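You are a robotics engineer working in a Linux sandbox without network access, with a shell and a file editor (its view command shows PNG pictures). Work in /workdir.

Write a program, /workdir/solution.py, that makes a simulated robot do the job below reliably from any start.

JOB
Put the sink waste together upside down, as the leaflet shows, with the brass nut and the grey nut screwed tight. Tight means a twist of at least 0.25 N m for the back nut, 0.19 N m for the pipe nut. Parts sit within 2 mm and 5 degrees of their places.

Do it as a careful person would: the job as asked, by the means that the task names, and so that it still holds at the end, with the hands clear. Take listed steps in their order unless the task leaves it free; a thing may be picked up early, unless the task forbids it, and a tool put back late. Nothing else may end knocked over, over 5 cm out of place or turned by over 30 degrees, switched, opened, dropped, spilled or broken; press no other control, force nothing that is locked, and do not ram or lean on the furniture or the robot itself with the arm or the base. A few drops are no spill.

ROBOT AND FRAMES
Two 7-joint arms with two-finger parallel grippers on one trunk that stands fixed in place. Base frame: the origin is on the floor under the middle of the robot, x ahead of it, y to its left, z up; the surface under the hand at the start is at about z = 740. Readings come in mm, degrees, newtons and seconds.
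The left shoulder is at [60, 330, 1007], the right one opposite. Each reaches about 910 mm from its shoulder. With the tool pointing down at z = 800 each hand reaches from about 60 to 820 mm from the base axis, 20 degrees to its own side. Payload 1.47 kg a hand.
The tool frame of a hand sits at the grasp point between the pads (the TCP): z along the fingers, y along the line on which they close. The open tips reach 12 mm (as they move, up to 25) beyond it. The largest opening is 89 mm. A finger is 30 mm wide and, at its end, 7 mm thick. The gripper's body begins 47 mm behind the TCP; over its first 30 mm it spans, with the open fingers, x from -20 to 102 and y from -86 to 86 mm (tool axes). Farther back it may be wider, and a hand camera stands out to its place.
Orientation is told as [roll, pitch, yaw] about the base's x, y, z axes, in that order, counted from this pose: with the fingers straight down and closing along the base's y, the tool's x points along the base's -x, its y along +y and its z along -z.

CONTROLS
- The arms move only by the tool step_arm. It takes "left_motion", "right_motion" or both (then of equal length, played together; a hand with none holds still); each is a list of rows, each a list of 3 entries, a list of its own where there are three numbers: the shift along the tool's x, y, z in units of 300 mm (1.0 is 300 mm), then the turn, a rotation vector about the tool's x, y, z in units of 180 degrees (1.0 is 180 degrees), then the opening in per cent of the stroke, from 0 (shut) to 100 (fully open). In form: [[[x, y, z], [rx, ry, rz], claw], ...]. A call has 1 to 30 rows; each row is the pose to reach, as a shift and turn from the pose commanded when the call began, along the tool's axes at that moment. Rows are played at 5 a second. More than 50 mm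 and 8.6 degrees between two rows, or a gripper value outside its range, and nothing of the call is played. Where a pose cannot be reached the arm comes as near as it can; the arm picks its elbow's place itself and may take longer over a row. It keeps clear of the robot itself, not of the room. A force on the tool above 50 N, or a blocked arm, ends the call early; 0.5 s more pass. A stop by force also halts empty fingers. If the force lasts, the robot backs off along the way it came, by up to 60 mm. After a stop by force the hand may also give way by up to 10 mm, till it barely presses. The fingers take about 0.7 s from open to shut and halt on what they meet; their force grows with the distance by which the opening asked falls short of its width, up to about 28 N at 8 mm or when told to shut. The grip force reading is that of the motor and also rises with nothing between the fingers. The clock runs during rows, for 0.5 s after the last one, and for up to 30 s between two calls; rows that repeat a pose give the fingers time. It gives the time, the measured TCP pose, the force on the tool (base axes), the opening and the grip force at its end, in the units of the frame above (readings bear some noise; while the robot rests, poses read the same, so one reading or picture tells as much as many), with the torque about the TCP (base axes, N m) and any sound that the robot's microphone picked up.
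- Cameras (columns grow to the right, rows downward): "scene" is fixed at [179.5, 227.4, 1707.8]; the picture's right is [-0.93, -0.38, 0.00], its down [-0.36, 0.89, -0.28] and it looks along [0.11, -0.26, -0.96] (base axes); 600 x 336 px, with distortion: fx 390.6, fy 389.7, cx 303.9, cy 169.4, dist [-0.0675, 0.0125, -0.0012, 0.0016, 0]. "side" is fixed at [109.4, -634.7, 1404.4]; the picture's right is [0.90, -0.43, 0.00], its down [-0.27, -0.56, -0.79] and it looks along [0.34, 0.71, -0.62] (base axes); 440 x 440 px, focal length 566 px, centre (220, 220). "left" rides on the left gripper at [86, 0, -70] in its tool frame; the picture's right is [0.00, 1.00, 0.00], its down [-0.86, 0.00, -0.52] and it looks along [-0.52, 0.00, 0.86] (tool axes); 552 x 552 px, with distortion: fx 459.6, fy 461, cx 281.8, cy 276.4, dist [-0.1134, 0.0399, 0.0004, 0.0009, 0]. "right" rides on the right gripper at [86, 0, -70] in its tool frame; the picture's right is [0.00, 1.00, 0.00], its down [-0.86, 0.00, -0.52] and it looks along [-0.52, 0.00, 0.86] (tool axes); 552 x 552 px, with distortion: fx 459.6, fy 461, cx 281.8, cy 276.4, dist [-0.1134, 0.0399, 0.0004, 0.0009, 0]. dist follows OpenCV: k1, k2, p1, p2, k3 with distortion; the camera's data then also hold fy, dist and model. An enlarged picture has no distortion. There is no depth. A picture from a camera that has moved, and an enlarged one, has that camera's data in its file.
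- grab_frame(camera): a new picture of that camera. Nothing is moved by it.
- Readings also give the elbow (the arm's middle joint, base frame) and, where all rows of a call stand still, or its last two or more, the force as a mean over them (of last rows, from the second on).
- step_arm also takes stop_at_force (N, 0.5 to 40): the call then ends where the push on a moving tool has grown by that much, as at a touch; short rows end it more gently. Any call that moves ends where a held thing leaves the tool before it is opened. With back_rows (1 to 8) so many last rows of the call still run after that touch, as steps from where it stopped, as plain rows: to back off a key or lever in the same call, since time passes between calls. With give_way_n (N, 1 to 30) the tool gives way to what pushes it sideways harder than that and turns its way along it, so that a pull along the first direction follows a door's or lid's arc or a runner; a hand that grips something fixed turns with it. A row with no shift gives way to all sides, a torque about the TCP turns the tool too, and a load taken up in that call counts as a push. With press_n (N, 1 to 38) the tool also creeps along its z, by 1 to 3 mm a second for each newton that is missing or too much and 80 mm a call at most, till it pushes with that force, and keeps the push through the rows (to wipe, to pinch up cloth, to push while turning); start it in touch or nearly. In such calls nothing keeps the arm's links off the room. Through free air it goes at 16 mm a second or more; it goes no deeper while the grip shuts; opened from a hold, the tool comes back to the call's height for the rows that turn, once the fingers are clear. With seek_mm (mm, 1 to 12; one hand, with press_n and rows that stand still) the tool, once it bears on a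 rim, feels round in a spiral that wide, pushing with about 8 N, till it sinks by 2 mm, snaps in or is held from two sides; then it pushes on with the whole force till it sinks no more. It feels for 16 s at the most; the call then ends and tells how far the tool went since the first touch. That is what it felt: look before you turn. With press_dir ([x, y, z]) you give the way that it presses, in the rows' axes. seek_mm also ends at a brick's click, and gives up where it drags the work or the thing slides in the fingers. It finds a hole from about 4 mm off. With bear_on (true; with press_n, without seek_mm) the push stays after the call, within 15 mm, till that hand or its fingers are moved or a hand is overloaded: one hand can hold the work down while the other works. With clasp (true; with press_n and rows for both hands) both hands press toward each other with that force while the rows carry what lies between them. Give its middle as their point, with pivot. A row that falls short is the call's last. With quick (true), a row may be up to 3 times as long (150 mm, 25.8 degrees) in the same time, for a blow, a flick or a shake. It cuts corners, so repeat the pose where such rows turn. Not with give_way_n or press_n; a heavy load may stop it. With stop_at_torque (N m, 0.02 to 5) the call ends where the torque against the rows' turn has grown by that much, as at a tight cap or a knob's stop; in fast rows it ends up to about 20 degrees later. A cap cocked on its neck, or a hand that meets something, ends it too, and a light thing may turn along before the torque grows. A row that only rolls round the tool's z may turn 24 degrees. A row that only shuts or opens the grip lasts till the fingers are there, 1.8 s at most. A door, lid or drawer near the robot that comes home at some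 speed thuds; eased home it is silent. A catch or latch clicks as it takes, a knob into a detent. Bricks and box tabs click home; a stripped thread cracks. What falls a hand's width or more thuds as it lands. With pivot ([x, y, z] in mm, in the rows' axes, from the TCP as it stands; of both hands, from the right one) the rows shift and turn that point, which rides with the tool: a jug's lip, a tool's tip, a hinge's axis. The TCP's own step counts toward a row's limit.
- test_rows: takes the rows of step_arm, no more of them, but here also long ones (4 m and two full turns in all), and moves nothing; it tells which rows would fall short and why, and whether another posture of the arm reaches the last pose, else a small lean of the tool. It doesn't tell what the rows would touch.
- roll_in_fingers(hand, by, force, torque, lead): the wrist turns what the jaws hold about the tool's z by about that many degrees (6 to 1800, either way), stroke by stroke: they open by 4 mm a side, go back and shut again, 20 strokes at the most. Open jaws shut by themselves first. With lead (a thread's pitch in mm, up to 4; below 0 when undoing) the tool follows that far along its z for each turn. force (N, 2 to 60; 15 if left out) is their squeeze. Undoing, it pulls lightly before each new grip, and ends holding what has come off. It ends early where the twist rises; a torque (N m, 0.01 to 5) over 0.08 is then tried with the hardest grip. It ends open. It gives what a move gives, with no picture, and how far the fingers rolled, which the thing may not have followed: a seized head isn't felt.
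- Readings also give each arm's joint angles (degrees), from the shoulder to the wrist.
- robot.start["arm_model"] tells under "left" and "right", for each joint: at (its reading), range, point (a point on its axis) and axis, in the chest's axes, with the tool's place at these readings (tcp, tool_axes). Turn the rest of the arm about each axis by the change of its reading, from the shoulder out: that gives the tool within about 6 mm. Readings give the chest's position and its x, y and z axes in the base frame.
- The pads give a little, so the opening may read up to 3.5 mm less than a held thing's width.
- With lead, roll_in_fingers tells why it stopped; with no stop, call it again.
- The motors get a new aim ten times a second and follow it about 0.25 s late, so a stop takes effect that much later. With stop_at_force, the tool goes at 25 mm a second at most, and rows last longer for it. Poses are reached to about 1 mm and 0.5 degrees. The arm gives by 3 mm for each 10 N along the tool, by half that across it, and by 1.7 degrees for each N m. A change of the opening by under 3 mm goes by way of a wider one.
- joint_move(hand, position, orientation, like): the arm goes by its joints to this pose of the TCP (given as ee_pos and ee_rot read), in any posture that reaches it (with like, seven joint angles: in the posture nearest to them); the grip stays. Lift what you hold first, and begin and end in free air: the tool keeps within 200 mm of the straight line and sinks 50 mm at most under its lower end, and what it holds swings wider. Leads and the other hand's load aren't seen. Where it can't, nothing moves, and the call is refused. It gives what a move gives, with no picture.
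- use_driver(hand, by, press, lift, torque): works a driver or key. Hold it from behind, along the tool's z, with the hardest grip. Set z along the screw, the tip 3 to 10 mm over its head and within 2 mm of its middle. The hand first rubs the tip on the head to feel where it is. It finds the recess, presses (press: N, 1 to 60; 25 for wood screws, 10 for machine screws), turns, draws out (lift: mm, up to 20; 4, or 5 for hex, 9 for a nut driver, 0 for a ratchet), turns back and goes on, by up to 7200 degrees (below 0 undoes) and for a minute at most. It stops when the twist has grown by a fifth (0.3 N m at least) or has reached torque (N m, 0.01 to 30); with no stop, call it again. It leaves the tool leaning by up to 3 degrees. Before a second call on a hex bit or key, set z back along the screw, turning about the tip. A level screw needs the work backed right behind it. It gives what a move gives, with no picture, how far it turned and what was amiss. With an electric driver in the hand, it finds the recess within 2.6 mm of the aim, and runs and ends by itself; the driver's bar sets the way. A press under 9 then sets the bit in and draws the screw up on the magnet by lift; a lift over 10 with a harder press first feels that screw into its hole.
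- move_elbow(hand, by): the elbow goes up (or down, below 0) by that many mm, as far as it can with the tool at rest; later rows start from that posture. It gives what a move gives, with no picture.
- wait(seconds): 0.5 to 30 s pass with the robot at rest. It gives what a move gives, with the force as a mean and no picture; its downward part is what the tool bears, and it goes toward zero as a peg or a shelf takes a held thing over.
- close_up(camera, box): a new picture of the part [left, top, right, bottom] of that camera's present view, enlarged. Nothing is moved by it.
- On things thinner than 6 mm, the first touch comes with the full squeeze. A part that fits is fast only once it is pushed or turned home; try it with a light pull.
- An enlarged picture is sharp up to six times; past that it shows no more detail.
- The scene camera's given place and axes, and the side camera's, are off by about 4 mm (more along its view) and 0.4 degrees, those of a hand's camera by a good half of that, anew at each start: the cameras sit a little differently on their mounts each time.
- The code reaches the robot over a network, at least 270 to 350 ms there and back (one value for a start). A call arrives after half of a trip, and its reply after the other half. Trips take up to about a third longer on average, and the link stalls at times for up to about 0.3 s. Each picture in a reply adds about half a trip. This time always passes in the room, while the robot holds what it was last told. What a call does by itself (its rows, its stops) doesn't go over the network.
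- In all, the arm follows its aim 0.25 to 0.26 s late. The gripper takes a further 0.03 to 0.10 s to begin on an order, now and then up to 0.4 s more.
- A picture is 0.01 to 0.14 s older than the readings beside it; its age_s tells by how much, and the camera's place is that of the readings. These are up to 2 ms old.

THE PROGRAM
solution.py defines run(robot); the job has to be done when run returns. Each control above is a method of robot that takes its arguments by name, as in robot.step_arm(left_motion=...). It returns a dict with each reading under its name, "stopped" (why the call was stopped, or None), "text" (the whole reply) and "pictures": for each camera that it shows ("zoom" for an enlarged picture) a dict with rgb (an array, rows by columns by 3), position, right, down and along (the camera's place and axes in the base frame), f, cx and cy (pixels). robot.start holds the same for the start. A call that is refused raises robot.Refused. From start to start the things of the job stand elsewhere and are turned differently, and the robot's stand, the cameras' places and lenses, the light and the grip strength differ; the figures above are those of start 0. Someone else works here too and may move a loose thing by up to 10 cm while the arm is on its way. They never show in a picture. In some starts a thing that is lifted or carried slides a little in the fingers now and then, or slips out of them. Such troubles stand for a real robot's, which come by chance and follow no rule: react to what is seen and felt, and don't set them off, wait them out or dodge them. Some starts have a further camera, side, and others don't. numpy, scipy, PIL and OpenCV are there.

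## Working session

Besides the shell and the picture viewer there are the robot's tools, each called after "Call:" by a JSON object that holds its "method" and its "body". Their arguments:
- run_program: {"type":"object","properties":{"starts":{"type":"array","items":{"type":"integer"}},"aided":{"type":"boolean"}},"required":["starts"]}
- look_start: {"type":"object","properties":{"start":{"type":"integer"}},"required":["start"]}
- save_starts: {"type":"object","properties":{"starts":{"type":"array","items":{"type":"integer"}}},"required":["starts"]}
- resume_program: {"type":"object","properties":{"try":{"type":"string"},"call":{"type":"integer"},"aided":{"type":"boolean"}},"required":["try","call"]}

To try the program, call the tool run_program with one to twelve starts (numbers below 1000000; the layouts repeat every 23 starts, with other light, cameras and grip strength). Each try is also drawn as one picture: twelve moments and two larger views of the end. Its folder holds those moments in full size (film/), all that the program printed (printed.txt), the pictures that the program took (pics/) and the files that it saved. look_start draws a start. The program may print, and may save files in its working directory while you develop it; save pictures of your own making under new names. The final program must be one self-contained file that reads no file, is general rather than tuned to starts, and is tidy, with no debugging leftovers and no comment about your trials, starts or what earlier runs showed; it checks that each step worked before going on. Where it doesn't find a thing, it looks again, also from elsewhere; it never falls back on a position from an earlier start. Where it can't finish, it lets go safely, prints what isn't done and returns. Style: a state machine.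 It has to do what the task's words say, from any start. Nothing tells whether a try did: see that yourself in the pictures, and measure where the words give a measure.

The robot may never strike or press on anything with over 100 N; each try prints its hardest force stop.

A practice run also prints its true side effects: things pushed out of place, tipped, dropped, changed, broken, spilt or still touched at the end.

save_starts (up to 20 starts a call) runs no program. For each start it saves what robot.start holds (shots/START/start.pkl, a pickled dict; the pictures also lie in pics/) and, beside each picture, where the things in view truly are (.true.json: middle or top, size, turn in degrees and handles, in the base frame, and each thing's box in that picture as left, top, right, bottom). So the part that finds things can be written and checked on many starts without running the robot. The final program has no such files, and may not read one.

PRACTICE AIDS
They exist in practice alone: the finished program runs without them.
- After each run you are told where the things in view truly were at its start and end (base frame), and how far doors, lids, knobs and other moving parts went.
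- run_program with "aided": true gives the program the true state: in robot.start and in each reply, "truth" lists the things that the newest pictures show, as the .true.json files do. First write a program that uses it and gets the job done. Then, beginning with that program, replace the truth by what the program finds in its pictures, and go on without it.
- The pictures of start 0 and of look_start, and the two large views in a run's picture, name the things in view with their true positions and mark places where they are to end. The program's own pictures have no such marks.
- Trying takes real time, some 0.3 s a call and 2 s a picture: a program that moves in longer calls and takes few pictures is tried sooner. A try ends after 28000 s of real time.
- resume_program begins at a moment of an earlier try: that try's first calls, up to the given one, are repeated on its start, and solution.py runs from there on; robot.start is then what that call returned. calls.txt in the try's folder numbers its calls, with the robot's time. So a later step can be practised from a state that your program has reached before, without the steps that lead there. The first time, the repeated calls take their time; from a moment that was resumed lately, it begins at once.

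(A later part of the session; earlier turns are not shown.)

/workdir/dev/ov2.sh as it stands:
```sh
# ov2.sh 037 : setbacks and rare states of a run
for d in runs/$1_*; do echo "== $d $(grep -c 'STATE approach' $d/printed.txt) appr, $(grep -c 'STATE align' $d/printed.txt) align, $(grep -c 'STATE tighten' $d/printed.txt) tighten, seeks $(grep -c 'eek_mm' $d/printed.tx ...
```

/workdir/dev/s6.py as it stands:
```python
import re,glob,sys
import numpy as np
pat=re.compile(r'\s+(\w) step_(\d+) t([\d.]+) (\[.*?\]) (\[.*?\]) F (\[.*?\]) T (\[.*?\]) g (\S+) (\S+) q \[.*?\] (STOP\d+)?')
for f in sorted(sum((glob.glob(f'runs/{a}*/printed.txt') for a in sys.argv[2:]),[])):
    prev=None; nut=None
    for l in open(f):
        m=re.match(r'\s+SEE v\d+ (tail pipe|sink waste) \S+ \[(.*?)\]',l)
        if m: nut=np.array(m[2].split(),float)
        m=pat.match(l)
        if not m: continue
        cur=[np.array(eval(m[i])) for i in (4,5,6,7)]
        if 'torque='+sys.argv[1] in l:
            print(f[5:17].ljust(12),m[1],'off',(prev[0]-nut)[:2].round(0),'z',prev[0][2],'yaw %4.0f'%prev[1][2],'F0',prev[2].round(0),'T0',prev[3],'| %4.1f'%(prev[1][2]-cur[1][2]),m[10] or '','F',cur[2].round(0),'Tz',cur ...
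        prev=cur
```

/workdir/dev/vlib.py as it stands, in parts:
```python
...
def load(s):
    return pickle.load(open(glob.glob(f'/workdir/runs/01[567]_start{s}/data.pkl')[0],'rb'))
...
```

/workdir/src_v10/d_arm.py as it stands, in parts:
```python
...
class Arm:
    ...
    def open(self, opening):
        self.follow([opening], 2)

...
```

View /workdir/runs/042_start143/x_side_base.png

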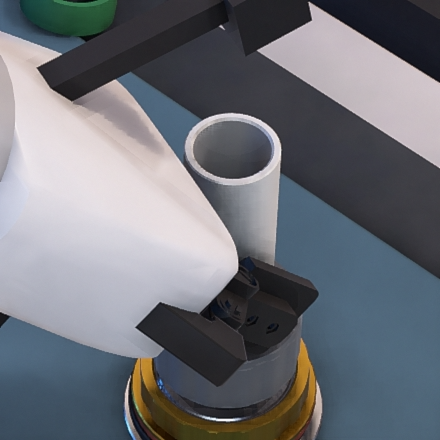

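Call:
{"method": "run_program", "body": {"starts": [143,154,158,162,141,166], "aided": true}}

```text
start 143: the program ran to its end; ended at 647 s after 266 calls; force stops 0; side effects: none; picture: runs/043_start143/film.png
truly, at the start (base frame, mm): rubber washer middle [430.0, 175.0, 758.0], turned -90.0 degrees; fibre washer middle [335.0, 175.0, 758.0], turned -90.0 degrees; collar seal middle [296.0, 6.0, 755.0], turned -117.0 degrees; tail pipe middle [229.0, -109.0, 787.0], turned -88.0 degrees; trap nut middle [416.0, -185.0, 758.0], turned 88.0 degrees; cone seal middle [269.0, -198.0, 752.0], turned 151.0 degrees; back nut middle [380.0, 85.0, 755.0], turned 16.0 degrees; pipe nut middle [484.0, -97.0, 760.0], turned 145.0 degrees; teal cloth middle [383.0, 334.0, 758.0]; orange towel middle [624.0, 346.0, 760.0]; sink waste middle [380.0, -10.0, 771.0], turned -90.0 degrees; leaflet middle [643.0, -41.0, 873.0], turned -88.0 degrees; parts board middle [380.0, -10.0, 748.0], turned -90.0 degrees; linen tray middle [480.0, -390.0, 763.0], turned -90.0 degrees
truly, at the end (base frame, mm): rubber washer middle [379.0, -5.0, 753.0], turned 163.0 degrees; fibre washer middle [379.0, -5.0, 758.0], turned -137.0 degrees; collar seal middle [380.0, -5.0, 794.0], turned -143.0 degrees; tail pipe middle [379.0, -5.0, 843.0], turned -88.0 degrees; trap nut middle [416.0, -185.0, 758.0], turned 88.0 degrees; cone seal middle [269.0, -198.0, 752.0], turned 151.0 degrees; back nut middle [380.0, -5.0, 767.0], turned -51.0 degrees; pipe nut middle [380.0, -5.0, 796.0], turned 137.0 degrees; sink waste middle [380.0, -5.0, 771.0], turned -152.0 degrees; parts board middle [380.0, -10.0, 748.0], turned -90.0 degrees; leaflet middle [643.0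, -41.0, 873.0], turned -88.0 degrees; teal cloth middle [383.0, 334.0, 758.0]; linen tray middle [480.0, -390.0, 763.0], turned -90.0 degrees
                                                                                                                                                                                                                                                                                                                                                                                                                                                                                                                                                                                                                                                                                                                                                                                                                                                                                                                                                                                                                                                                                                                                                                                                                                                                                                                                                                                                                                                                                                                                                                                                                                                                                                                                                                                                                                                                                                                                                                                                                                                                                                                                                                                                                                                                                                                                                 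                                                                                                                                                                                                                      
END t 646.2 stack 7 tight 2

start 154: the program ran to its end; ended at 740 s after 297 calls; force stops 1, the hardest at 50 N; side effects: none; picture: runs/043_start154/film.png
truly, at the start (base frame, mm): rubber washer middle [480.0, 175.0, 758.0], turned -90.0 degrees; fibre washer middle [385.0, 175.0, 758.0], turned -90.0 degrees; collar seal middle [543.0, -109.0, 752.0], turned -134.0 degrees; tail pipe middle [338.0, -220.0, 795.0], turned 149.0 degrees; trap nut middle [509.0, -204.0, 758.0], turned 83.0 degrees; cone seal middle [295.0, -45.0, 747.0], turned 9.0 degrees; back nut middle [475.0, 87.0, 755.0], turned -90.0 degrees; pipe nut middle [337.0, -123.0, 761.0], turned 28.0 degrees; sink waste middle [430.0, -10.0, 771.0], turned -90.0 degrees; teal cloth middle [433.0, 334.0, 758.0]; parts board middle [430.0, -10.0, 748.0], turned -90.0 degrees; orange towel middle [674.0, 346.0, 760.0]; leaflet middle [726.0, -37.0, 873.0], turned -97.0 degrees
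truly, at the end (base frame, mm): rubber washer middle [432.0, -10.0, 753.0], turned 164.0 degrees; fibre washer middle [431.0, -11.0, 758.0], turned 137.0 degrees; collar seal middle [432.0, -11.0, 794.0], turned 162.0 degrees; tail pipe middle [432.0, -11.0, 843.0], turned 148.0 degrees; trap nut middle [509.0, -203.0, 758.0], turned 83.0 degrees; cone seal middle [295.0, -45.0, 747.0], turned 9.0 degrees; back nut middle [432.0, -11.0, 767.0], turned -169.0 degrees; pipe nut middle [432.0, -11.0, 796.0], turned -63.0 degrees; sink waste middle [432.0, -11.0, 771.0], turned -177.0 degrees; parts board middle [430.0, -9.0, 748.0], turned -90.0 degrees; leaflet middle [726.0, -37.0, 873.0], turned -97.0 degrees; teal cloth middle [433.0, 334.0, 758.0]; linen tray middle [530.0, -390.0, 763.0], turned -90.0 degrees
                                                                                                                                                                                                                                                                                                                                                                                                                                                                                                                                                                                                                                                                                                                                                                                                                                                                                                                                                                                                                                                                                                                                                                                                                                                                                                                                                                                                                                                                                                                                                                                                                                    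                                                                                                                                                                                                                                                                                                                                                                                                                                                                                                                                                                                                                                                                                                                                                                                                                                                                                                                                   
END t 738.8 stack 7 tight 2

start 158: the program ran to its end; ended at 692 s after 288 calls; force stops 0; side effects: none; picture: runs/043_start158/film.png
truly, at the start (base frame, mm): rubber washer middle [580.0, 125.0, 758.0], turned -90.0 degrees; fibre washer middle [485.0, 125.0, 758.0], turned -90.0 degrees; collar seal middle [447.0, -120.0, 755.0], turned -140.0 degrees; tail pipe middle [607.0, -228.0, 795.0], turned -126.0 degrees; trap nut middle [638.0, -41.0, 756.0], turned -5.0 degrees; cone seal middle [388.0, -186.0, 747.0], turned 176.0 degrees; back nut middle [575.0, 37.0, 755.0], turned -90.0 degrees; pipe nut middle [433.0, -30.0, 761.0], turned -153.0 degrees; sink waste middle [530.0, -60.0, 771.0], turned -90.0 degrees; parts board middle [530.0, -60.0, 748.0], turned -90.0 degrees; teal cloth middle [533.0, 284.0, 758.0]; linen tray middle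 [630.0, -440.0, 763.0], turned -90.0 degrees
truly, at the end (base frame, mm): rubber washer middle [534.0, -60.0, 753.0], turned 156.0 degrees; fibre washer middle [534.0, -59.0, 758.0], turned 125.0 degrees; collar seal middle [534.0, -60.0, 794.0], turned -166.0 degrees; tail pipe middle [534.0, -60.0, 843.0], turned -148.0 degrees; trap nut middle [639.0, -40.0, 756.0], turned -5.0 degrees; cone seal middle [388.0, -186.0, 747.0], turned 176.0 degrees; back nut middle [534.0, -59.0, 767.0], turned 172.0 degrees; pipe nut middle [534.0, -59.0, 796.0], turned 170.0 degrees; sink waste middle [534.0, -59.0, 771.0], turned -173.0 degrees; parts board middle [530.0, -59.0, 748.0], turned -90.0 degrees; leaflet middle [828.0, -67.0, 873.0], turned -93.0 degrees; teal cloth middle [533.0, 284.0, 758.0]
                                                                                                                                                                                                                                                                                                                                                                                                                                                                                                                                                                                                                                                                                                                                                                                                                                                                                                                                                                                                                                                                                                                                                                                                                                                                                                                                                                                                                                                                                                                                                                                                                                                  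                                                                                                                                                                                                                                                                                                                                                                                                                                                                                                                                                                                                                                                                                                                                                                                                                                                                                                                     
END t 691.0 stack 7 tight 2

start 162: the program ran to its end; ended at 682 s after 289 calls; force stops 1, the hardest at 50 N; side effects: none; picture: runs/043_start162/film.png
truly, at the start (base frame, mm): rubber washer middle [580.0, 125.0, 758.0], turned -90.0 degrees; fibre washer middle [485.0, 125.0, 758.0], turned -90.0 degrees; collar seal middle [399.0, 141.0, 747.0], turned -53.0 degrees; tail pipe middle [389.0, -280.0, 787.0], turned -146.0 degrees; trap nut middle [549.0, -162.0, 758.0], turned -23.0 degrees; cone seal middle [418.0, -124.0, 752.0], turned -74.0 degrees; back nut middle [575.0, 37.0, 755.0], turned -90.0 degrees; pipe nut middle [398.0, -22.0, 753.0], turned -171.0 degrees; sink waste middle [530.0, -60.0, 771.0], turned -90.0 degrees; parts board middle [530.0, -60.0, 748.0], turned -90.0 degrees; teal cloth middle [533.0, 284.0, 758.0]
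truly, at the end (base frame, mm): rubber washer middle [526.0, -54.0, 753.0], turned 152.0 degrees; fibre washer middle [525.0, -54.0, 758.0], turned 163.0 degrees; collar seal middle [526.0, -56.0, 794.0], turned -176.0 degrees; tail pipe middle [526.0, -56.0, 843.0], turned -176.0 degrees; trap nut middle [549.0, -162.0, 758.0], turned -23.0 degrees; cone seal middle [418.0, -124.0, 752.0], turned -74.0 degrees; back nut middle [525.0, -55.0, 767.0], turned 179.0 degrees; pipe nut middle [525.0, -55.0, 796.0], turned 83.0 degrees; sink waste middle [525.0, -55.0, 771.0], turned -178.0 degrees; parts board middle [530.0, -60.0, 748.0], turned -90.0 degrees; leaflet middle [828.0, -73.0, 873.0], turned -105.0 degrees; linen tray middle [630.0, -440.0, 763.0], turned -90.0 degrees; teal cloth middle [533.0, 284.0, 758.0]
                                                                                                                                                                                                                                                                                                                                                                                                                                                                                                                                                                                                                                                                                                                                                                                                                                                                                                                                                                                                                                                                                                                                                                                                                                                                                                                                                                                                                                                                                                                                                                                                                              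                                                                                                                                                                                                                                                                                                                                                                                                                                                                                                                                                                                                                                                                                                                                                                                                                                                                                                                                         
END t 681.5 stack 7 tight 2

start 141: the program ran to its end; ended at 697 s after 297 calls; force stops 1, the hardest at 50 N; side effects: none; picture: runs/043_start141/film.png
truly, at the start (base frame, mm): rubber washer middle [630.0, 75.0, 758.0], turned -90.0 degrees; fibre washer middle [535.0, 75.0, 758.0], turned -90.0 degrees; collar seal middle [473.0, -38.0, 753.0], turned -99.0 degrees; tail pipe middle [491.0, -299.0, 795.0], turned -62.0 degrees; trap nut middle [670.0, -111.0, 758.0], turned 9.0 degrees; cone seal middle [695.0, -302.0, 752.0], turned -81.0 degrees; back nut middle [625.0, -13.0, 755.0], turned -90.0 degrees; pipe nut middle [467.0, -141.0, 758.0], turned 103.0 degrees; sink waste middle [580.0, -110.0, 771.0], turned -90.0 degrees; teal cloth middle [583.0, 234.0, 758.0]; parts board middle [580.0, -110.0, 748.0], turned -90.0 degrees
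truly, at the end (base frame, mm): rubber washer middle [584.0, -105.0, 753.0], turned 141.0 degrees; fibre washer middle [585.0, -105.0, 758.0], turned -155.0 degrees; collar seal middle [585.0, -106.0, 794.0], turned 149.0 degrees; tail pipe middle [585.0, -106.0, 843.0], turned -131.0 degrees; trap nut middle [677.0, -113.0, 758.0], turned 8.0 degrees; cone seal middle [696.0, -303.0, 752.0], turned -80.0 degrees; back nut middle [585.0, -106.0, 767.0], turned 166.0 degrees; pipe nut middle [585.0, -106.0, 796.0], turned 3.0 degrees; sink waste middle [585.0, -106.0, 771.0], turned -174.0 degrees; parts board middle [587.0, -110.0, 748.0], turned -92.0 degrees; leaflet middle [854.0, -102.0, 873.0], turned -89.0 degrees; linen tray middle [680.0, -490.0, 763.0], turned -90.0 degrees; teal cloth middle [583.0, 234.0, 758.0]
                                                                                                                                                                                                                                                                                                                                                                                                                                                                                                                                                                                                                                                                                                                                                                                                                                                                                                                                                                                                                                                                                                                                                                                                                                                                                                                                                                                                                                                                                                                                                                                                                         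                                                                                                                                                                                                                                                                                                                                                                                                                                                                                                                                                                                                                                                                                                                                                                                                                                                                                                                                              
END t 696.8 stack 7 tight 2

start 166: the program ran to its end; ended at 607 s after 247 calls; force stops 0; side effects: none; picture: runs/043_start166/film.png
truly, at the start (base frame, mm): rubber washer middle [430.0, 175.0, 758.0], turned -90.0 degrees; fibre washer middle [335.0, 175.0, 758.0], turned -90.0 degrees; collar seal middle [296.0, 6.0, 755.0], turned -117.0 degrees; tail pipe middle [229.0, -109.0, 787.0], turned -88.0 degrees; trap nut middle [416.0, -185.0, 758.0], turned 88.0 degrees; cone seal middle [269.0, -198.0, 752.0], turned 151.0 degrees; back nut middle [380.0, 85.0, 755.0], turned 16.0 degrees; pipe nut middle [484.0, -97.0, 760.0], turned 145.0 degrees; sink waste middle [380.0, -10.0, 771.0], turned -90.0 degrees; leaflet middle [643.0, -41.0, 873.0], turned -88.0 degrees; parts board middle [380.0, -10.0, 748.0], turned -90.0 degrees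; linen tray middle [480.0, -390.0, 763.0], turned -90.0 degrees; teal cloth middle [383.0, 334.0, 758.0]; orange towel middle [624.0, 346.0, 760.0]
truly, at the end (base frame, mm): rubber washer middle [380.0, -11.0, 753.0], turned 173.0 degrees; fibre washer middle [380.0, -11.0, 758.0], turned 172.0 degrees; collar seal middle [380.0, -10.0, 794.0], turned -162.0 degrees; tail pipe middle [380.0, -10.0, 843.0], turned -87.0 degrees; trap nut middle [416.0, -185.0, 758.0], turned 88.0 degrees; cone seal middle [268.0, -198.0, 752.0], turned 152.0 degrees; back nut middle [380.0, -10.0, 767.0], turned -41.0 degrees; pipe nut middle [380.0, -10.0, 796.0], turned 131.0 degrees; sink waste middle [380.0, -10.0, 771.0], turned -142.0 degrees; parts board middle [380.0, -9.0, 748.0], turned -90.0 degrees; leaflet middle [643.0, -41.0, 873.0], turned -88.0 degrees; teal cloth middle [383.0, 334.0, 758.0]
                                                                                                                                                                                                                                                                                                                                                                                                                                                                                                                                                                                                                                                                                                                                                                                                                                                                                                                                                                                                                                                                                                                                                                                                                                                                                                                                                                                                                                                                                                                                            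                                                                                                                                                                                                                                                                                                                                                                                                                                                                                                                                                                                                                                                                                                                                                                                                                                                                                                                                                                                                                           
END t 606.7 stack 7 tight 2
```

```bash
cd /workdir && cat > dev/s7.py <<'EOF'
import re,glob,sys
for f in sorted(sum((glob.glob(f'runs/{a}*/printed.txt') for a in sys.argv[1:]),[])):
    out=[]; base={}
    for l in open(f):
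        m=re.match(r'\s+REL (.*?) (back nut|pipe nut) .* waste (\S+) back (\S+) .* rel (\S+) foot',l)
        if m and m[5]!='None':
            r=float(m[5]); 
            if m[2] not in base: base[m[2]]=r; out.append('| '+m[2])
            tag={'taken':'t','start':'s','before tread':'','trodden':''}.get(m[1],m[1].replace('factor ','x').replace(' reached ','')[:7])
            if tag: out.append(f"{tag}:{(r-base[m[2]]+180)%360-180:.0f}")
            last=m
        if 'Setback' in l: out.append('!!'+l[9:60].strip())
    print(f[5:17],' '.join(out),'| back at end %.0f'%((float(last[4])-float(last[3])-base['back nut']+180)%360-180))
EOF
python dev/s7.py 043; python dev/s6.py 0.38 043 | cut -c1-170;  python dev/s6.py 0.50 043 | cut -c1-170; grep -h "limit at 50" runs/043_*/printed.txt | cut -c1-240; sh dev/ov2.sh 043
```

```text
043_start141 !!the fingers did not close on the fibre washer | back nut t:0 s:0 x2True:-5 x1.25Tr:-6 | pipe nut t:0 s:14 x2True:0 x1.25Tr:0 | back at end -5
043_start143 | back nut t:0 s:-2 x2True:-5 x1.25Tr:-5 | pipe nut t:0 s:11 x2True:-1 x1.25Tr:0 | back at end -5
043_start154 !!moving the rubber washer: stopped in row 11 (left h | back nut t:0 s:1 !!moving the hand: stopped in row 3 (right hand): the t:1 s:1 x2False:-6 x1.25Tr:-6 | pipe nut t:0 s:11 x2True:1 x1.25Tr:0 | back at end -6
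043_start158 !!the fingers did not close on the back nut | back nut t:0 s:-2 x2False:-7 x1.25Tr:-7 | pipe nut t:0 s:13 x2True:1 x1.25Tr:1 | back at end -7
043_start162 !!the fingers did not close on the fibre washer | back nut t:0 s:0 x2True:-4 x1.25Tr:-4 | pipe nut t:0 s:12 x2True:-1 x1.25Tr:0 | back at end -4
043_start166 | back nut t:0 s:0 x2False:-7 x1.25Tr:-8 | pipe nut t:0 s:15 x2True:0 x1.25Tr:0 | back at end -7
043_start141 r off [-10.   4.] z 837.1 yaw  160 F0 [ 7.  1. 34.] T0 [-0.13 -0.36  0.11] | 24.3 STOP10 F [-0.  0. -0.] Tz -0.01 g 36.6 0.1
043_start143 r off [ 9. -4.] z 836.5 yaw  -20 F0 [ 2.  2. 35.] T0 [ 0.29  0.02 -0.05] | 16.4 STOP8 F [2. 0. 3.] Tz -0.01 g 35.3 0.2
043_start154 r off [-11.   0.] z 836.7 yaw  180 F0 [ 2. -1. 36.] T0 [-0.11 -0.27 -0.13] | 11.1 STOP5 F [-1. -0.  2.] Tz 0.01 g 36.9 0.1
043_start158 r off [ 7. -8.] z 836.7 yaw  -40 F0 [ 4.  3. 36.] T0 [ 0.4  -0.09 -0.02] | 12.4 STOP6 F [ 1. -1.  3.] Tz 0.04 g 36.3 0.0
043_start162 r off [-10.   2.] z 837.0 yaw  170 F0 [ 6. -0. 34.] T0 [-0.02 -0.36  0.13] | 25.9 STOP11 F [-1.  1.  2.] Tz -0.02 g 36.6 0.0
043_start166 r off [10. -4.] z 837.1 yaw  -20 F0 [ 3.  2. 34.] T0 [0.21 0.07 0.05] | 16.1 STOP8 F [-0. -0.  2.] Tz -0.01 g 36.4 0.6
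043_start141 r off [0. 0.] z 783.5 yaw  -50 F0 [-1. -0. 38.] T0 [ 0.38 -0.6   0.18] | 16.8 STOP7 F [-0.  0.  2.] Tz -0.03 g 61.8 28.0
043_start143 r off [1. 2.] z 783.4 yaw  -29 F0 [-2. -0. 39.] T0 [ 0.08  0.05 -0.05] |  5.7 STOP3 F [ 0. -0.  0.] Tz -0.02 g 61.1 20.5
043_start154 r off [-0. -1.] z 783.5 yaw  -40 F0 [-5. -4. 36.] T0 [ 0.67 -0.49 -0.02] | 29.0  F [ 3.  1. 32.] Tz 0.21 g 61.1 27.7
043_start158 r off [ 0. -0.] z 783.2 yaw  -40 F0 [-4. -3. 36.] T0 [ 0.09 -0.01  0.  ] | 29.0  F [-1.  0. 33.] Tz 0.37 g 60.8 18.7
043_start162 r off [1. 1.] z 783.3 yaw  -40 F0 [ 0. -0. 38.] T0 [-0.06  0.12  0.  ] |  4.1 STOP3 F [ 0. -1. -1.] Tz 0.01 g 62.0 26.5
043_start166 r off [0. 0.] z 783.3 yaw  -30 F0 [-3. -4. 38.] T0 [ 0.06 -0.05  0.04] | 29.1  F [-1. -1. 35.] Tz 0.35 g 61.9 19.7
      r step_3 t164.1 [536.0, 78.3, 781.1] [0.1, 0.1, -90.2] F [0.32, -0.24, 2.2] T [-0.01, 0.06, -0.01] g 13.2 28.0 q [38, 42, 2, 87, -2, 50, -48] STOP2 the force on the tool passed its limit at 50 N (the readings are from after the stop) 
      r step_5 t359.4 [430.1, -10.1, 783.9] [0.0, 0.1, -30.0] F [-0.7, -1.2, 0.3] T [0.09, -0.08, 0.03] g 62.1 28.4 q [38, 20, 2, 124, -1, 35, -108] STOP3 the force on the tool passed its limit at 50 N (the readings are from after the stop)
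Setback: moving the hand: stopped in row 3 (right hand): the force on the tool passed its limit at 50 N (the readings are from after the stop)
      l step_3 t168.5 [490.3, 124.2, 783.8] [-0.5, 0.6, 90.0] F [-0.2, 0.09, 2.33] T [0.01, 0.0, -0.01] g 0.1 11.0 q [42, 19, -16, 127, 10, 34, -72] STOP2 the force on the tool passed its limit at 50 N (the readings are from after the stop)
== runs/043_start141 11 appr, 7 align, 2 tighten, seeks 0 
Setback: the fingers did not close on the fibre washer
== runs/043_start143 7 appr, 6 align, 2 tighten, seeks 0 
== runs/043_start154 7 appr, 7 align, 3 tighten, seeks 1       1 STATE find_part 
Setback: moving the rubber washer: stopped in row 11 (left hand): the held thing left the tool
Setback: moving the hand: stopped in row 3 (right hand): the force on the tool passed its limit at 50 N (the readings are from after the stop)
== runs/043_start158 9 appr, 6 align, 2 tighten, seeks 1       1 STATE find_part 
Setback: the fingers did not close on the back nut
== runs/043_start162 9 appr, 6 align, 2 tighten, seeks 0 
Setback: the fingers did not close on the fibre washer
== runs/043_start166 6 appr, 6 align, 2 tighten, seeks 0 
```

```bash
cd /workdir && for d in 043_start141 043_start162 040_start191 039_start160; do echo == $d; grep -B9 -A16 "did not close on the fibre" runs/$d/printed.txt | grep -v "^      . joint" | cut -c1-175 | sed 's/ q \[[^]]*\]//' | head -30; done
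```

```text
== 043_start141
    SEE v33 rubber washer 0.72 [ 580.3 -110.1  753.5] tilt 0.0 err [ 0.3 -0.1  0.5] tilt 0
STATE approach fibre washer t150.1 cpu30
      r step_13 t154.8 [535.1, 74.3, 860.8] [0.0, 0.0, -90.2] F [0.2, 0.8, 0.0] T [0.02, 0.03, -0.01] g 84.2 0.1   
      r step_4 t158.5 [535.2, 74.1, 795.7] [-0.1, 0.0, -90.2] F [0.4, -0.2, 0.4] T [-0.01, 0.01, 0.01] g 83.5 0.2   _force=10.00
    SEE v34 fibre washer 0.76 [535.2  75.4 758.2] tilt 0.1 err [0.2 0.4 0.2] tilt 0
STATE grasp fibre washer t158.5 cpu31
      r step_4 t160.7 [534.5, 75.0, 781.5] [0.0, 0.0, -89.7] F [0.2, 0.3, -0.4] T [-0.01, 0.0, -0.03] g 84.0 0.1   
      r step_4 t162.3 [535.9, 76.2, 776.2] [-0.1, 0.0, -90.2] F [1.0, 0.0, -0.4] T [0.01, -0.03, 0.02] g 84.0 0.2   _force=6.00
      r step_3 t164.1 [536.0, 78.3, 781.1] [0.1, 0.1, -90.2] F [0.32, -0.24, 2.2] T [-0.01, 0.06, -0.01] g 13.2 28.0 STOP2 the force on the tool
Setback: the fingers did not close on the fibre washer
STATE recover fibre washer t164.1 cpu31
      r step_3 t166.6 [536.4, 78.7, 780.7] [0.1, -0.1, -90.3] F [0.07, 0.04, 0.11] T [0.01, 0.01, 0.04] g 83.3 0.1   
STATE find_stack fibre washer t166.6 cpu31
      r step_18 t171.4 [583.8, -144.5, 968.4] [-0.2, 30.9, -90.2] F [-0.14, -0.25, -0.24] T [0.0, 0.03, 0.01] g 88.6 0.1   
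      r step_3 t172.8 [582.4, -142.1, 972.9] [-0.2, 30.9, -90.2] F [0.12, -0.08, 0.34] T [-0.01, -0.03, 0.01] g 88.6 0.1   
    SEE v36 sink waste 0.26 [ 581.1 -110.4  771.9] tilt 0.0 err [-5.9 -0.4  0.9] tilt 0
    SEE v36 sink waste 0.25 [ 581.2 -110.4  770.6] tilt 0.0 err [-5.8 -0.4 -0.4] tilt 0
    SEE v36 sink waste 0.69 [ 587.4 -109.6  771.2] tilt 0.0 err [0.4 0.4 0.2] tilt 0
STATE check fibre washer t172.8 cpu32
      r step_12 t177.5 [575.9, -103.2, 860.8] [-0.1, 0.1, -30.0] F [-0.2, -0.7, -0.5] T [-0.02, -0.03, 0.0] g 88.6 0.0   
      r step_2 t178.9 [575.8, -103.1, 852.0] [-0.1, 0.1, -30.0] F [0.3, 0.5, -0.6] T [0.0, 0.0, -0.03] g 88.6 0.1   _force=10.00
    SEE v37 fibre washer 0.00 None None 
STATE approach fibre washer t178.9 cpu32
      r step_14 t184.1 [534.2, 74.7, 861.8] [-0.2, -0.2, -90.0] F [-0.1, -0.2, -0.4] T [0.0, 0.02, -0.02] g 83.8 0.0   
      r step_4 t187.7 [534.1, 73.6, 797.9] [-0.2, -0.1, -90.0] F [0.3, 0.2, -0.4] T [-0.03, 0.01, 0.0] g 83.8 0.0   _force=10.00
      r step_3 t189.2 [535.2, 75.1, 796.2] [-0.1, -0.1, -90.0] F [0.0, -0.07, -0.15] T [-0.03, -0.01, 0.0] g 83.8 0.1   
== 043_start162
STATE approach fibre washer t152.4 cpu31
      l step_13 t158.0 [482.8, 127.0, 863.6] [0.0, 0.2, 89.7] F [-0.1, 0.0, 0.1] T [-0.01, 0.02, -0.02] g 83.8 0.1   
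      l step_4 t161.6 [483.8, 125.2, 797.8] [0.0, 0.2, 90.2] F [1.2, 0.4, 0.0] T [0.0, -0.01, 0.01] g 83.8 0.1   _force=10.00
      l step_3 t163.1 [485.9, 124.6, 796.3] [0.0, 0.2, 90.2] F [-0.3, 0.2, 0.09] T [-0.02, 0.02, 0.02] g 83.8 0.0   
    SEE v37 fibre washer 0.84 [485.9 125.7 758.3] tilt 0.3 err [0.9 0.7 0.3] tilt 0
STATE grasp fibre washer t163.1 cpu32
      l step_4 t165.4 [485.2, 126.3, 780.9] [0.0, -0.4, 89.9] F [-1.3, -0.8, -0.7] T [0.02, -0.02, -0.01] g 83.8 0.1   
      l step_3 t166.8 [486.7, 125.3, 776.5] [0.1, 0.3, 89.8] F [-0.3, 0.2, 0.3] T [-0.04, -0.04, 0.04] g 83.8 0.0   _force=6.00
      l step_3 t168.5 [490.3, 124.2, 783.8] [-0.5, 0.6, 90.0] F [-0.2, 0.09, 2.33] T [0.01, 0.0, -0.01] g 0.1 11.0 STOP2 the force on the too
Setback: the fingers did not close on the fibre washer
STATE recover fibre washer t168.5 cpu32
      l step_3 t170.5 [489.1, 124.0, 782.1] [-0.4, 0.7, 89.9] F [0.0, -0.33, 0.07] T [0.02, -0.01, 0.0] g 83.8 0.0   
STATE find_stack fibre washer t170.5 cpu32
      l step_15 t174.7 [536.4, -19.4, 973.6] [0.4, 31.0, 90.0] F [0.38, -0.26, 0.22] T [0.02, -0.02, 0.02] g 88.8 0.1   
    SEE v39 sink waste 0.71 [530.  -59.1 771.8] tilt 0.0 err [ 1.  -0.1  0.8] tilt 0
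STATE check fibre washer t174.7 cpu32
      l step_9 t178.9 [522.2, -70.4, 856.7] [0.3, 0.1, 60.0] F [0.6, 0.7, 0.2] T [-0.01, 0.01, 0.03] g 88.8 0.0   
      l step_2 t180.3 [523.1, -70.6, 848.0] [0.3, 0.1, 60.0] F [0.5, 0.5, 0.3] T [-0.04, 0.01, -0.04] g 88.8 0.0   _force=10.00
      l step_3 t181.8 [523.7, -70.1, 850.2] [0.3, 0.1, 60.0] F [-0.13, 0.13, 0.32] T [0.02, -0.02, 0.02] g 88.8 0.0   
    SEE v40 fibre washer 0.00 None None 
STATE approach fibre washer t181.8 cpu33
      l step_13 t186.4 [484.1, 127.3, 862.1] [0.4, -0.1, 89.8] F [-0.6, -0.5, -0.2] T [0.02, 0.01, 0.03] g 83.3 0.1   
      l step_4 t190.1 [483.5, 127.0, 796.8] [0.4, -0.1, 89.7] F [0.4, -0.5, -0.1] T [-0.01, -0.02, 0.03] g 83.3 0.0   _force=10.00
      l step_3 t191.6 [486.6, 125.9, 796.9] [0.3, -0.1, 89.7] F [0.09, -0.03, -0.17] T [0.01, -0.02, -0.01] g 83.3 0.0   
    SEE v41 fibre washer 0.84 [487.9 129.7 757.9] tilt 0.3 err [ 0.9  0.7 -0.1] tilt 0
STATE approach fibre washer t191.6 cpu33
== 040_start191
      r step_5 t145.7 [385.5, 225.7, 861.9] [-0.1, 0.1, -89.9] F [-0.8, -0.2, -0.4] T [-0.04, 0.01, 0.0] g 83.9 0.1   
      r step_4 t149.3 [385.9, 225.5, 795.9] [-0.1, 0.1, -89.9] F [0.5, -1.0, 0.1] T [0.0, 0.0, -0.03] g 83.9 0.1   _force=10.00
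    SEE v34 fibre washer 0.80 [385.3 225.2 758.6] tilt 0.1 
STATE grasp fibre washer t149.3 cpu24
      r step_4 t151.5 [385.6, 225.5, 781.5] [-0.1, 0.1, -89.9] F [-0.7, 0.3, -0.7] T [0.01, 0.01, -0.01] g 83.9 0.1   
      r step_4 t153.1 [384.8, 225.0, 776.6] [0.0, -0.4, -90.4] F [0.0, 0.4, 0.0] T [-0.01, 0.03, -0.01] g 83.9 0.0   _force=6.00
      r step_3 t155.5 [383.3, 227.7, 781.0] [0.1, 0.1, -90.1] F [-1.36, 0.12, 4.91] T [0.0, 0.1, 0.0] g 12.7 24.2   
Setback: the fingers did not close on the fibre washer
STATE recover fibre washer t155.5 cpu24
      r step_3 t157.9 [383.2, 227.4, 781.4] [0.1, 0.0, -90.2] F [-0.24, 0.01, 0.38] T [-0.04, 0.01, 0.0] g 83.4 0.1   
STATE find_stack fibre washer t157.9 cpu24
      r step_7 t160.3 [383.8, 224.8, 912.2] [0.1, 0.0, -90.2] F [0.07, -0.34, 0.26] T [-0.01, 0.01, 0.01] g 83.4 0.0   
      r step_4 t164.3 [437.7, 6.8, 973.4] [0.2, 30.9, -90.1] F [0.2, 0.13, 0.06] T [0.01, 0.0, 0.0] g 88.6 0.1   
    SEE v36 sink waste 0.47 [436.3  41.  768.5] tilt 0.0 
    SEE v36 sink waste 0.57 [436.8  41.1 771.1] tilt 0.0 
    SEE v36 sink waste 0.74 [437.5  41.4 771.4] tilt 0.0 
STATE check fibre washer t164.3 cpu25
      r step_9 t168.3 [430.3, 52.0, 858.9] [0.1, 0.0, -60.0] F [0.5, -0.5, 0.2] T [0.01, 0.01, 0.0] g 88.6 0.2   
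      r step_2 t169.7 [430.6, 52.0, 850.9] [0.1, 0.0, -60.0] F [-0.7, -0.1, 0.0] T [-0.03, -0.03, -0.02] g 88.6 0.1   _force=10.00
    SEE v37 fibre washer 0.00 None None 
STATE approach fibre washer t169.7 cpu25
      r step_12 t174.3 [384.6, 225.3, 859.9] [0.3, -0.1, -90.1] F [-0.4, -0.6, -0.1] T [-0.02, 0.01, 0.01] g 83.2 0.2   
      r step_4 t177.9 [384.9, 225.1, 795.8] [0.3, -0.1, -90.1] F [-0.5, -0.3, -0.3] T [-0.02, -0.01, 0.01] g 83.2 0.0   _force=10.00
== 039_start160
      r step_5 t202.8 [385.2, 225.0, 860.7] [-0.1, -0.1, -90.1] F [0.1, -0.2, -0.1] T [0.01, -0.01, 0.04] g 83.8 0.0   
      r step_4 t206.4 [385.9, 224.2, 795.4] [-0.1, -0.1, -90.1] F [0.3, -0.2, 0.2] T [0.03, -0.01, 0.0] g 83.8 0.1   _force=10.00
    SEE v48 fibre washer 0.81 [385.3 224.8 758.9] tilt 0.1 err [ 0.3 -0.2  0.9] tilt 0
STATE grasp fibre washer t206.4 cpu31
      r step_4 t208.6 [385.1, 225.6, 780.6] [-0.1, -0.1, -90.1] F [-0.4, 0.3, -1.0] T [0.0, 0.0, 0.0] g 83.8 0.1   
      r step_3 t210.0 [385.1, 224.2, 777.7] [0.3, 0.3, -89.6] F [0.5, 0.8, -0.4] T [-0.01, 0.03, -0.01] g 83.8 0.0   _force=6.00
      r step_3 t212.3 [383.5, 227.3, 783.7] [0.3, 0.5, -89.8] F [-1.48, -0.34, 5.87] T [-0.12, 0.11, -0.06] g 0.0 22.4   
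Setback: the fingers did not close on the fibre washer
STATE recover fibre washer t212.3 cpu31
      r step_3 t214.7 [383.5, 227.1, 783.6] [0.2, 0.4, -89.9] F [0.16, 0.03, 0.33] T [-0.01, -0.01, -0.01] g 84.1 0.1   
STATE find_stack fibre washer t214.7 cpu31
      r step_7 t217.1 [384.7, 222.8, 911.7] [0.2, 0.4, -89.9] F [0.02, -0.24, 0.04] T [0.0, -0.01, 0.01] g 84.1 0.1   
      r step_4 t220.9 [444.7, -35.9, 973.4] [0.0, 31.0, -90.1] F [-0.05, -0.02, -0.34] T [-0.02, -0.01, -0.03] g 88.6 0.2   
    SEE v50 sink waste 0.75 [446.3   7.6 772.4] tilt 0.0 err [ 0.3 -0.4  1.4] tilt 0
STATE check fibre washer t220.9 cpu32
      r step_12 t225.4 [435.9, 14.4, 859.1] [0.0, 0.2, -29.9] F [0.1, -0.8, 0.6] T [0.01, 0.0, 0.01] g 88.6 0.0   
      r step_2 t226.8 [435.7, 14.2, 850.4] [0.0, 0.2, -29.9] F [0.6, 0.1, 0.6] T [0.0, 0.0, 0.01] g 88.6 0.0   _force=10.00
    SEE v51 fibre washer 0.00 None None 
STATE approach fibre washer t226.8 cpu32
      r step_14 t232.3 [384.6, 225.7, 860.7] [0.1, -0.1, -89.9] F [-0.4, -0.3, 0.4] T [0.02, 0.02, 0.0] g 84.2 0.0   
      r step_4 t235.9 [383.7, 226.2, 796.0] [0.1, -0.1, -89.9] F [0.9, -1.5, 0.5] T [0.0, 0.02, -0.01] g 84.2 0.0   _force=10.00
    SEE v52 fibre washer 0.26 [387.1 226.9 758. ] tilt 17.6 err [-8.9 -0.1  0. ] tilt 0
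    SEE v54 fibre washer 0.82 [395.8 226.6 758.9] tilt 0.1 err [-0.2 -0.4  0.9] tilt 0
```

```bash
cd /workdir && sed -n 1,149p src/e_room.py; python - <<'EOF'
import pickle,cv2,numpy as np
ims=[]
for d,n in (('043_start141',34),('043_start162',37),('043_start162',41)):
    v=pickle.load(open(f'runs/{d}/v{n:03d}.pkl','rb')); ims.append(cv2.resize(cv2.imdecode(v['rgb'],1)[:,:,::-1],(500,500))); print(v['truth'].get('fibre washer'))
cv2.imwrite('view/w.png',np.hstack(ims))
EOF
```

```text
# ---------------------------------------------------------------- the room

TABLE_MIDDLE = np.array([470.0, 0.0, 740.0])
BOARD_HEIGHT = 8.0
BAR_HALF = np.array([46.0, 9.0])
TALLEST = BOARD_HEIGHT + PIPE.height
TRUNK = 130.0
MOST_TRESPASS = 12.0


class Room:
    """What is known of the table: the parts, the board, the bars under the washers and the leaflet."""

    def __init__(self):
        self.poses, self.last_seen, self.stack = {}, {}, [WASTE]
        self.board, self.bars, self.leaflet = None, {}, None

    @property
    def foot(self):
        return self.poses[WASTE].p

    @property
    def table(self):
        return self.foot[2] - BOARD_HEIGHT if WASTE in self.poses else TABLE_MIDDLE[2]

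    @property
    def ceiling(self):
        """A height that no part reaches."""
        return max([self.table + TALLEST] + [part.highest(pose) for part, pose in self.poses.items()])

    @property
    def anchor(self):
        """The part of the stack that the next part goes over or into."""
        return [part for part in self.stack if part in (WASTE, SEAL, PIPE)][-1]

    @property
    def marker(self):
        """The part by which the stack is known."""
        return BACK_NUT if BACK_NUT in self.stack else WASTE

    @property
    def handle(self):
        """The part by which the stack can be moved."""
        return PIPE if PIPE in self.stack else self.marker

    @property
    def missing(self):
        return [part for part in PARTS if part not in self.stack]

    @property
    def mouth(self):
        return self.anchor.top(self.poses[self.anchor])

    def others(self, *skip):
        return [(part, pose) for part, pose in self.poses.items() if part not in skip]

    def stacked(self, *skip, shift=0):
        return [(part, self.poses[part].shifted(shift)) for part in self.stack if part not in skip]

    def is_over_stack(self, part):
        return part in self.poses and bool(np.linalg.norm(flat(part.middle(self.poses[part]) - self.foot)) < 30)

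    def landing(self, part):
        """Where a part comes to rest when it is put on the stack."""
        return Pose.along(self.foot + UP * (THREADS[part].start if part in THREADS else part.seat))

    def note(self, part, pose):
        """Notes where a loose part is. A washer lies flat on the board or the table, or at first on its bar."""
        upright, washer = abs(pose.z[2]) > np.cos(np.radians(4)), part in WASHERS
        pose = part.centred(part.middle(pose), UP * np.sign(pose.z[2])) if upright else pose
        if washer and pose.p[2] > self.foot[2] + 4:
            if part not in self.last_seen:
                self.bars[part] = pose.p
        elif washer and upright:
            pose = pose.at_height(self.foot[2] if pose.p[2] > self.table + BOARD_HEIGHT / 2 else self.table)
        self.poses[part] = self.last_seen[part] = pose

    def move_stack(self, point):
        """Notes that the stack's axis goes through this point."""
        self.poses.update(self.stacked(shift=flat(point - self.foot)))

    def floor(self, points):
        """The height of the table, the board or a bar under each point; until they are seen, of what may be there."""
        if not self.board:
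            return np.full(len(points), self.table + TALLEST)
        level = np.full(len(points), self.table)
        bars = [Block(Pose(top, self.board.top.R), BAR_HALF) for top in self.bars.values()]
        for top, half in [self.board] + bars:
            level[(np.abs(top.to_local(points)[:, :2]) < half + 2).all(1)] = top.p[2]
        return level

    def headroom(self, points):
        return (points[:, 2] - self.floor(points)).min()

    def clearance(self, points, skip=()):
        """How far the points keep from the parts and the leaflet."""
        gaps = [part.distance(pose, points) for part, pose in self.others(*skip)]
        if self.leaflet:
            gaps.append(self.leaflet.to_local(points)[:, 2].min() - 6)
        return min(gaps, default=np.inf)

    def space(self, points, skip):
        """How far points over the board keep from the parts; 0 if a bar is under them."""
        return self.clearance(points, skip) if self.floor(points).max() < self.foot[2] + 2 else 0

    def trespass(self, points):
        """How deep the points go into the space beyond the board's ends, where other things stand."""
        if not self.board:
            return 0
        beyond = np.abs(self.board.top.to_local(points)[:, 1]) - self.board.half[1] - 10
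        return max(np.minimum(beyond, self.table + 70 - points[:, 2]).max(), 0)

    def crowding(self, tool, gaps=(FULL_GAP,), skip=()):
        """A cost for the hand being there: near things, near the trunk, or low beyond the board's ends."""
        points = tool.to_world(hand_skin(*gaps))
        headroom = self.headroom(points)
        clearance = self.clearance(points, skip) if headroom > 0.9 else 0
        if clearance < 1.5 or self.trespass(points[:len(HAND_BODY)]) > MOST_TRESPASS:
            return np.inf
        return ((max(14 - clearance, 0) / 6) ** 2 + max(3 - headroom, 0) / 2
                + max(TRUNK - points[:, 0].min(), 0) / 10 + self.trespass(points) / 6)

    def before_leaflet(self, point, margin=-25):
        return not self.leaflet or self.leaflet.to_local(point)[2] > margin

    def possible(self, part, pose):
        """Whether a part can be there: not in the table, the air, another part or the leaflet's drawings.

        One that stands steeply on its rim needs another part to lean on.
        """
        steep = abs(pose.z[2]) < 0.8 and (part in WASHERS or abs(pose.z[2]) > 0.33)
        gap = min((other.distance(there, part.points(pose)) for other, there in self.others(part)), default=99)
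        return (-15 < part.lowest(pose) - self.table < 60 and self.before_leaflet(part.middle(pose), 8)
                and gap > -5 and (gap < 10 or not steep))


# ---------------------------------------------------------------- planning

HOVER = 20.0

Choice = namedtuple('Choice', 'cost arm tool joints')
NO_CHOICE = Choice(np.inf, None, None, None)


def cheapest(choices):
    return min(choices, key=lambda choice: choice.cost, default=NO_CHOICE)

{'name': 'fibre washer', 'centre': [535.0, 75.0, 758.0], 'size': [68.0, 68.0, 4.0], 'yaw': -90.0, 'tilt': 0, 'foot_top_z': [756.0, 760.0]}
{'name': 'fibre washer', 'centre': [485.0, 125.0, 758.0], 'size': [68.0, 68.0, 4.0], 'yaw': -90.0, 'tilt': 0, 'foot_top_z': [756.0, 760.0]}
{'name': 'fibre washer', 'centre': [487.0, 129.0, 758.0], 'size': [68.0, 68.0, 4.0], 'yaw': -95.0, 'tilt': 0, 'foot_top_z': [756.0, 760.0]}
```

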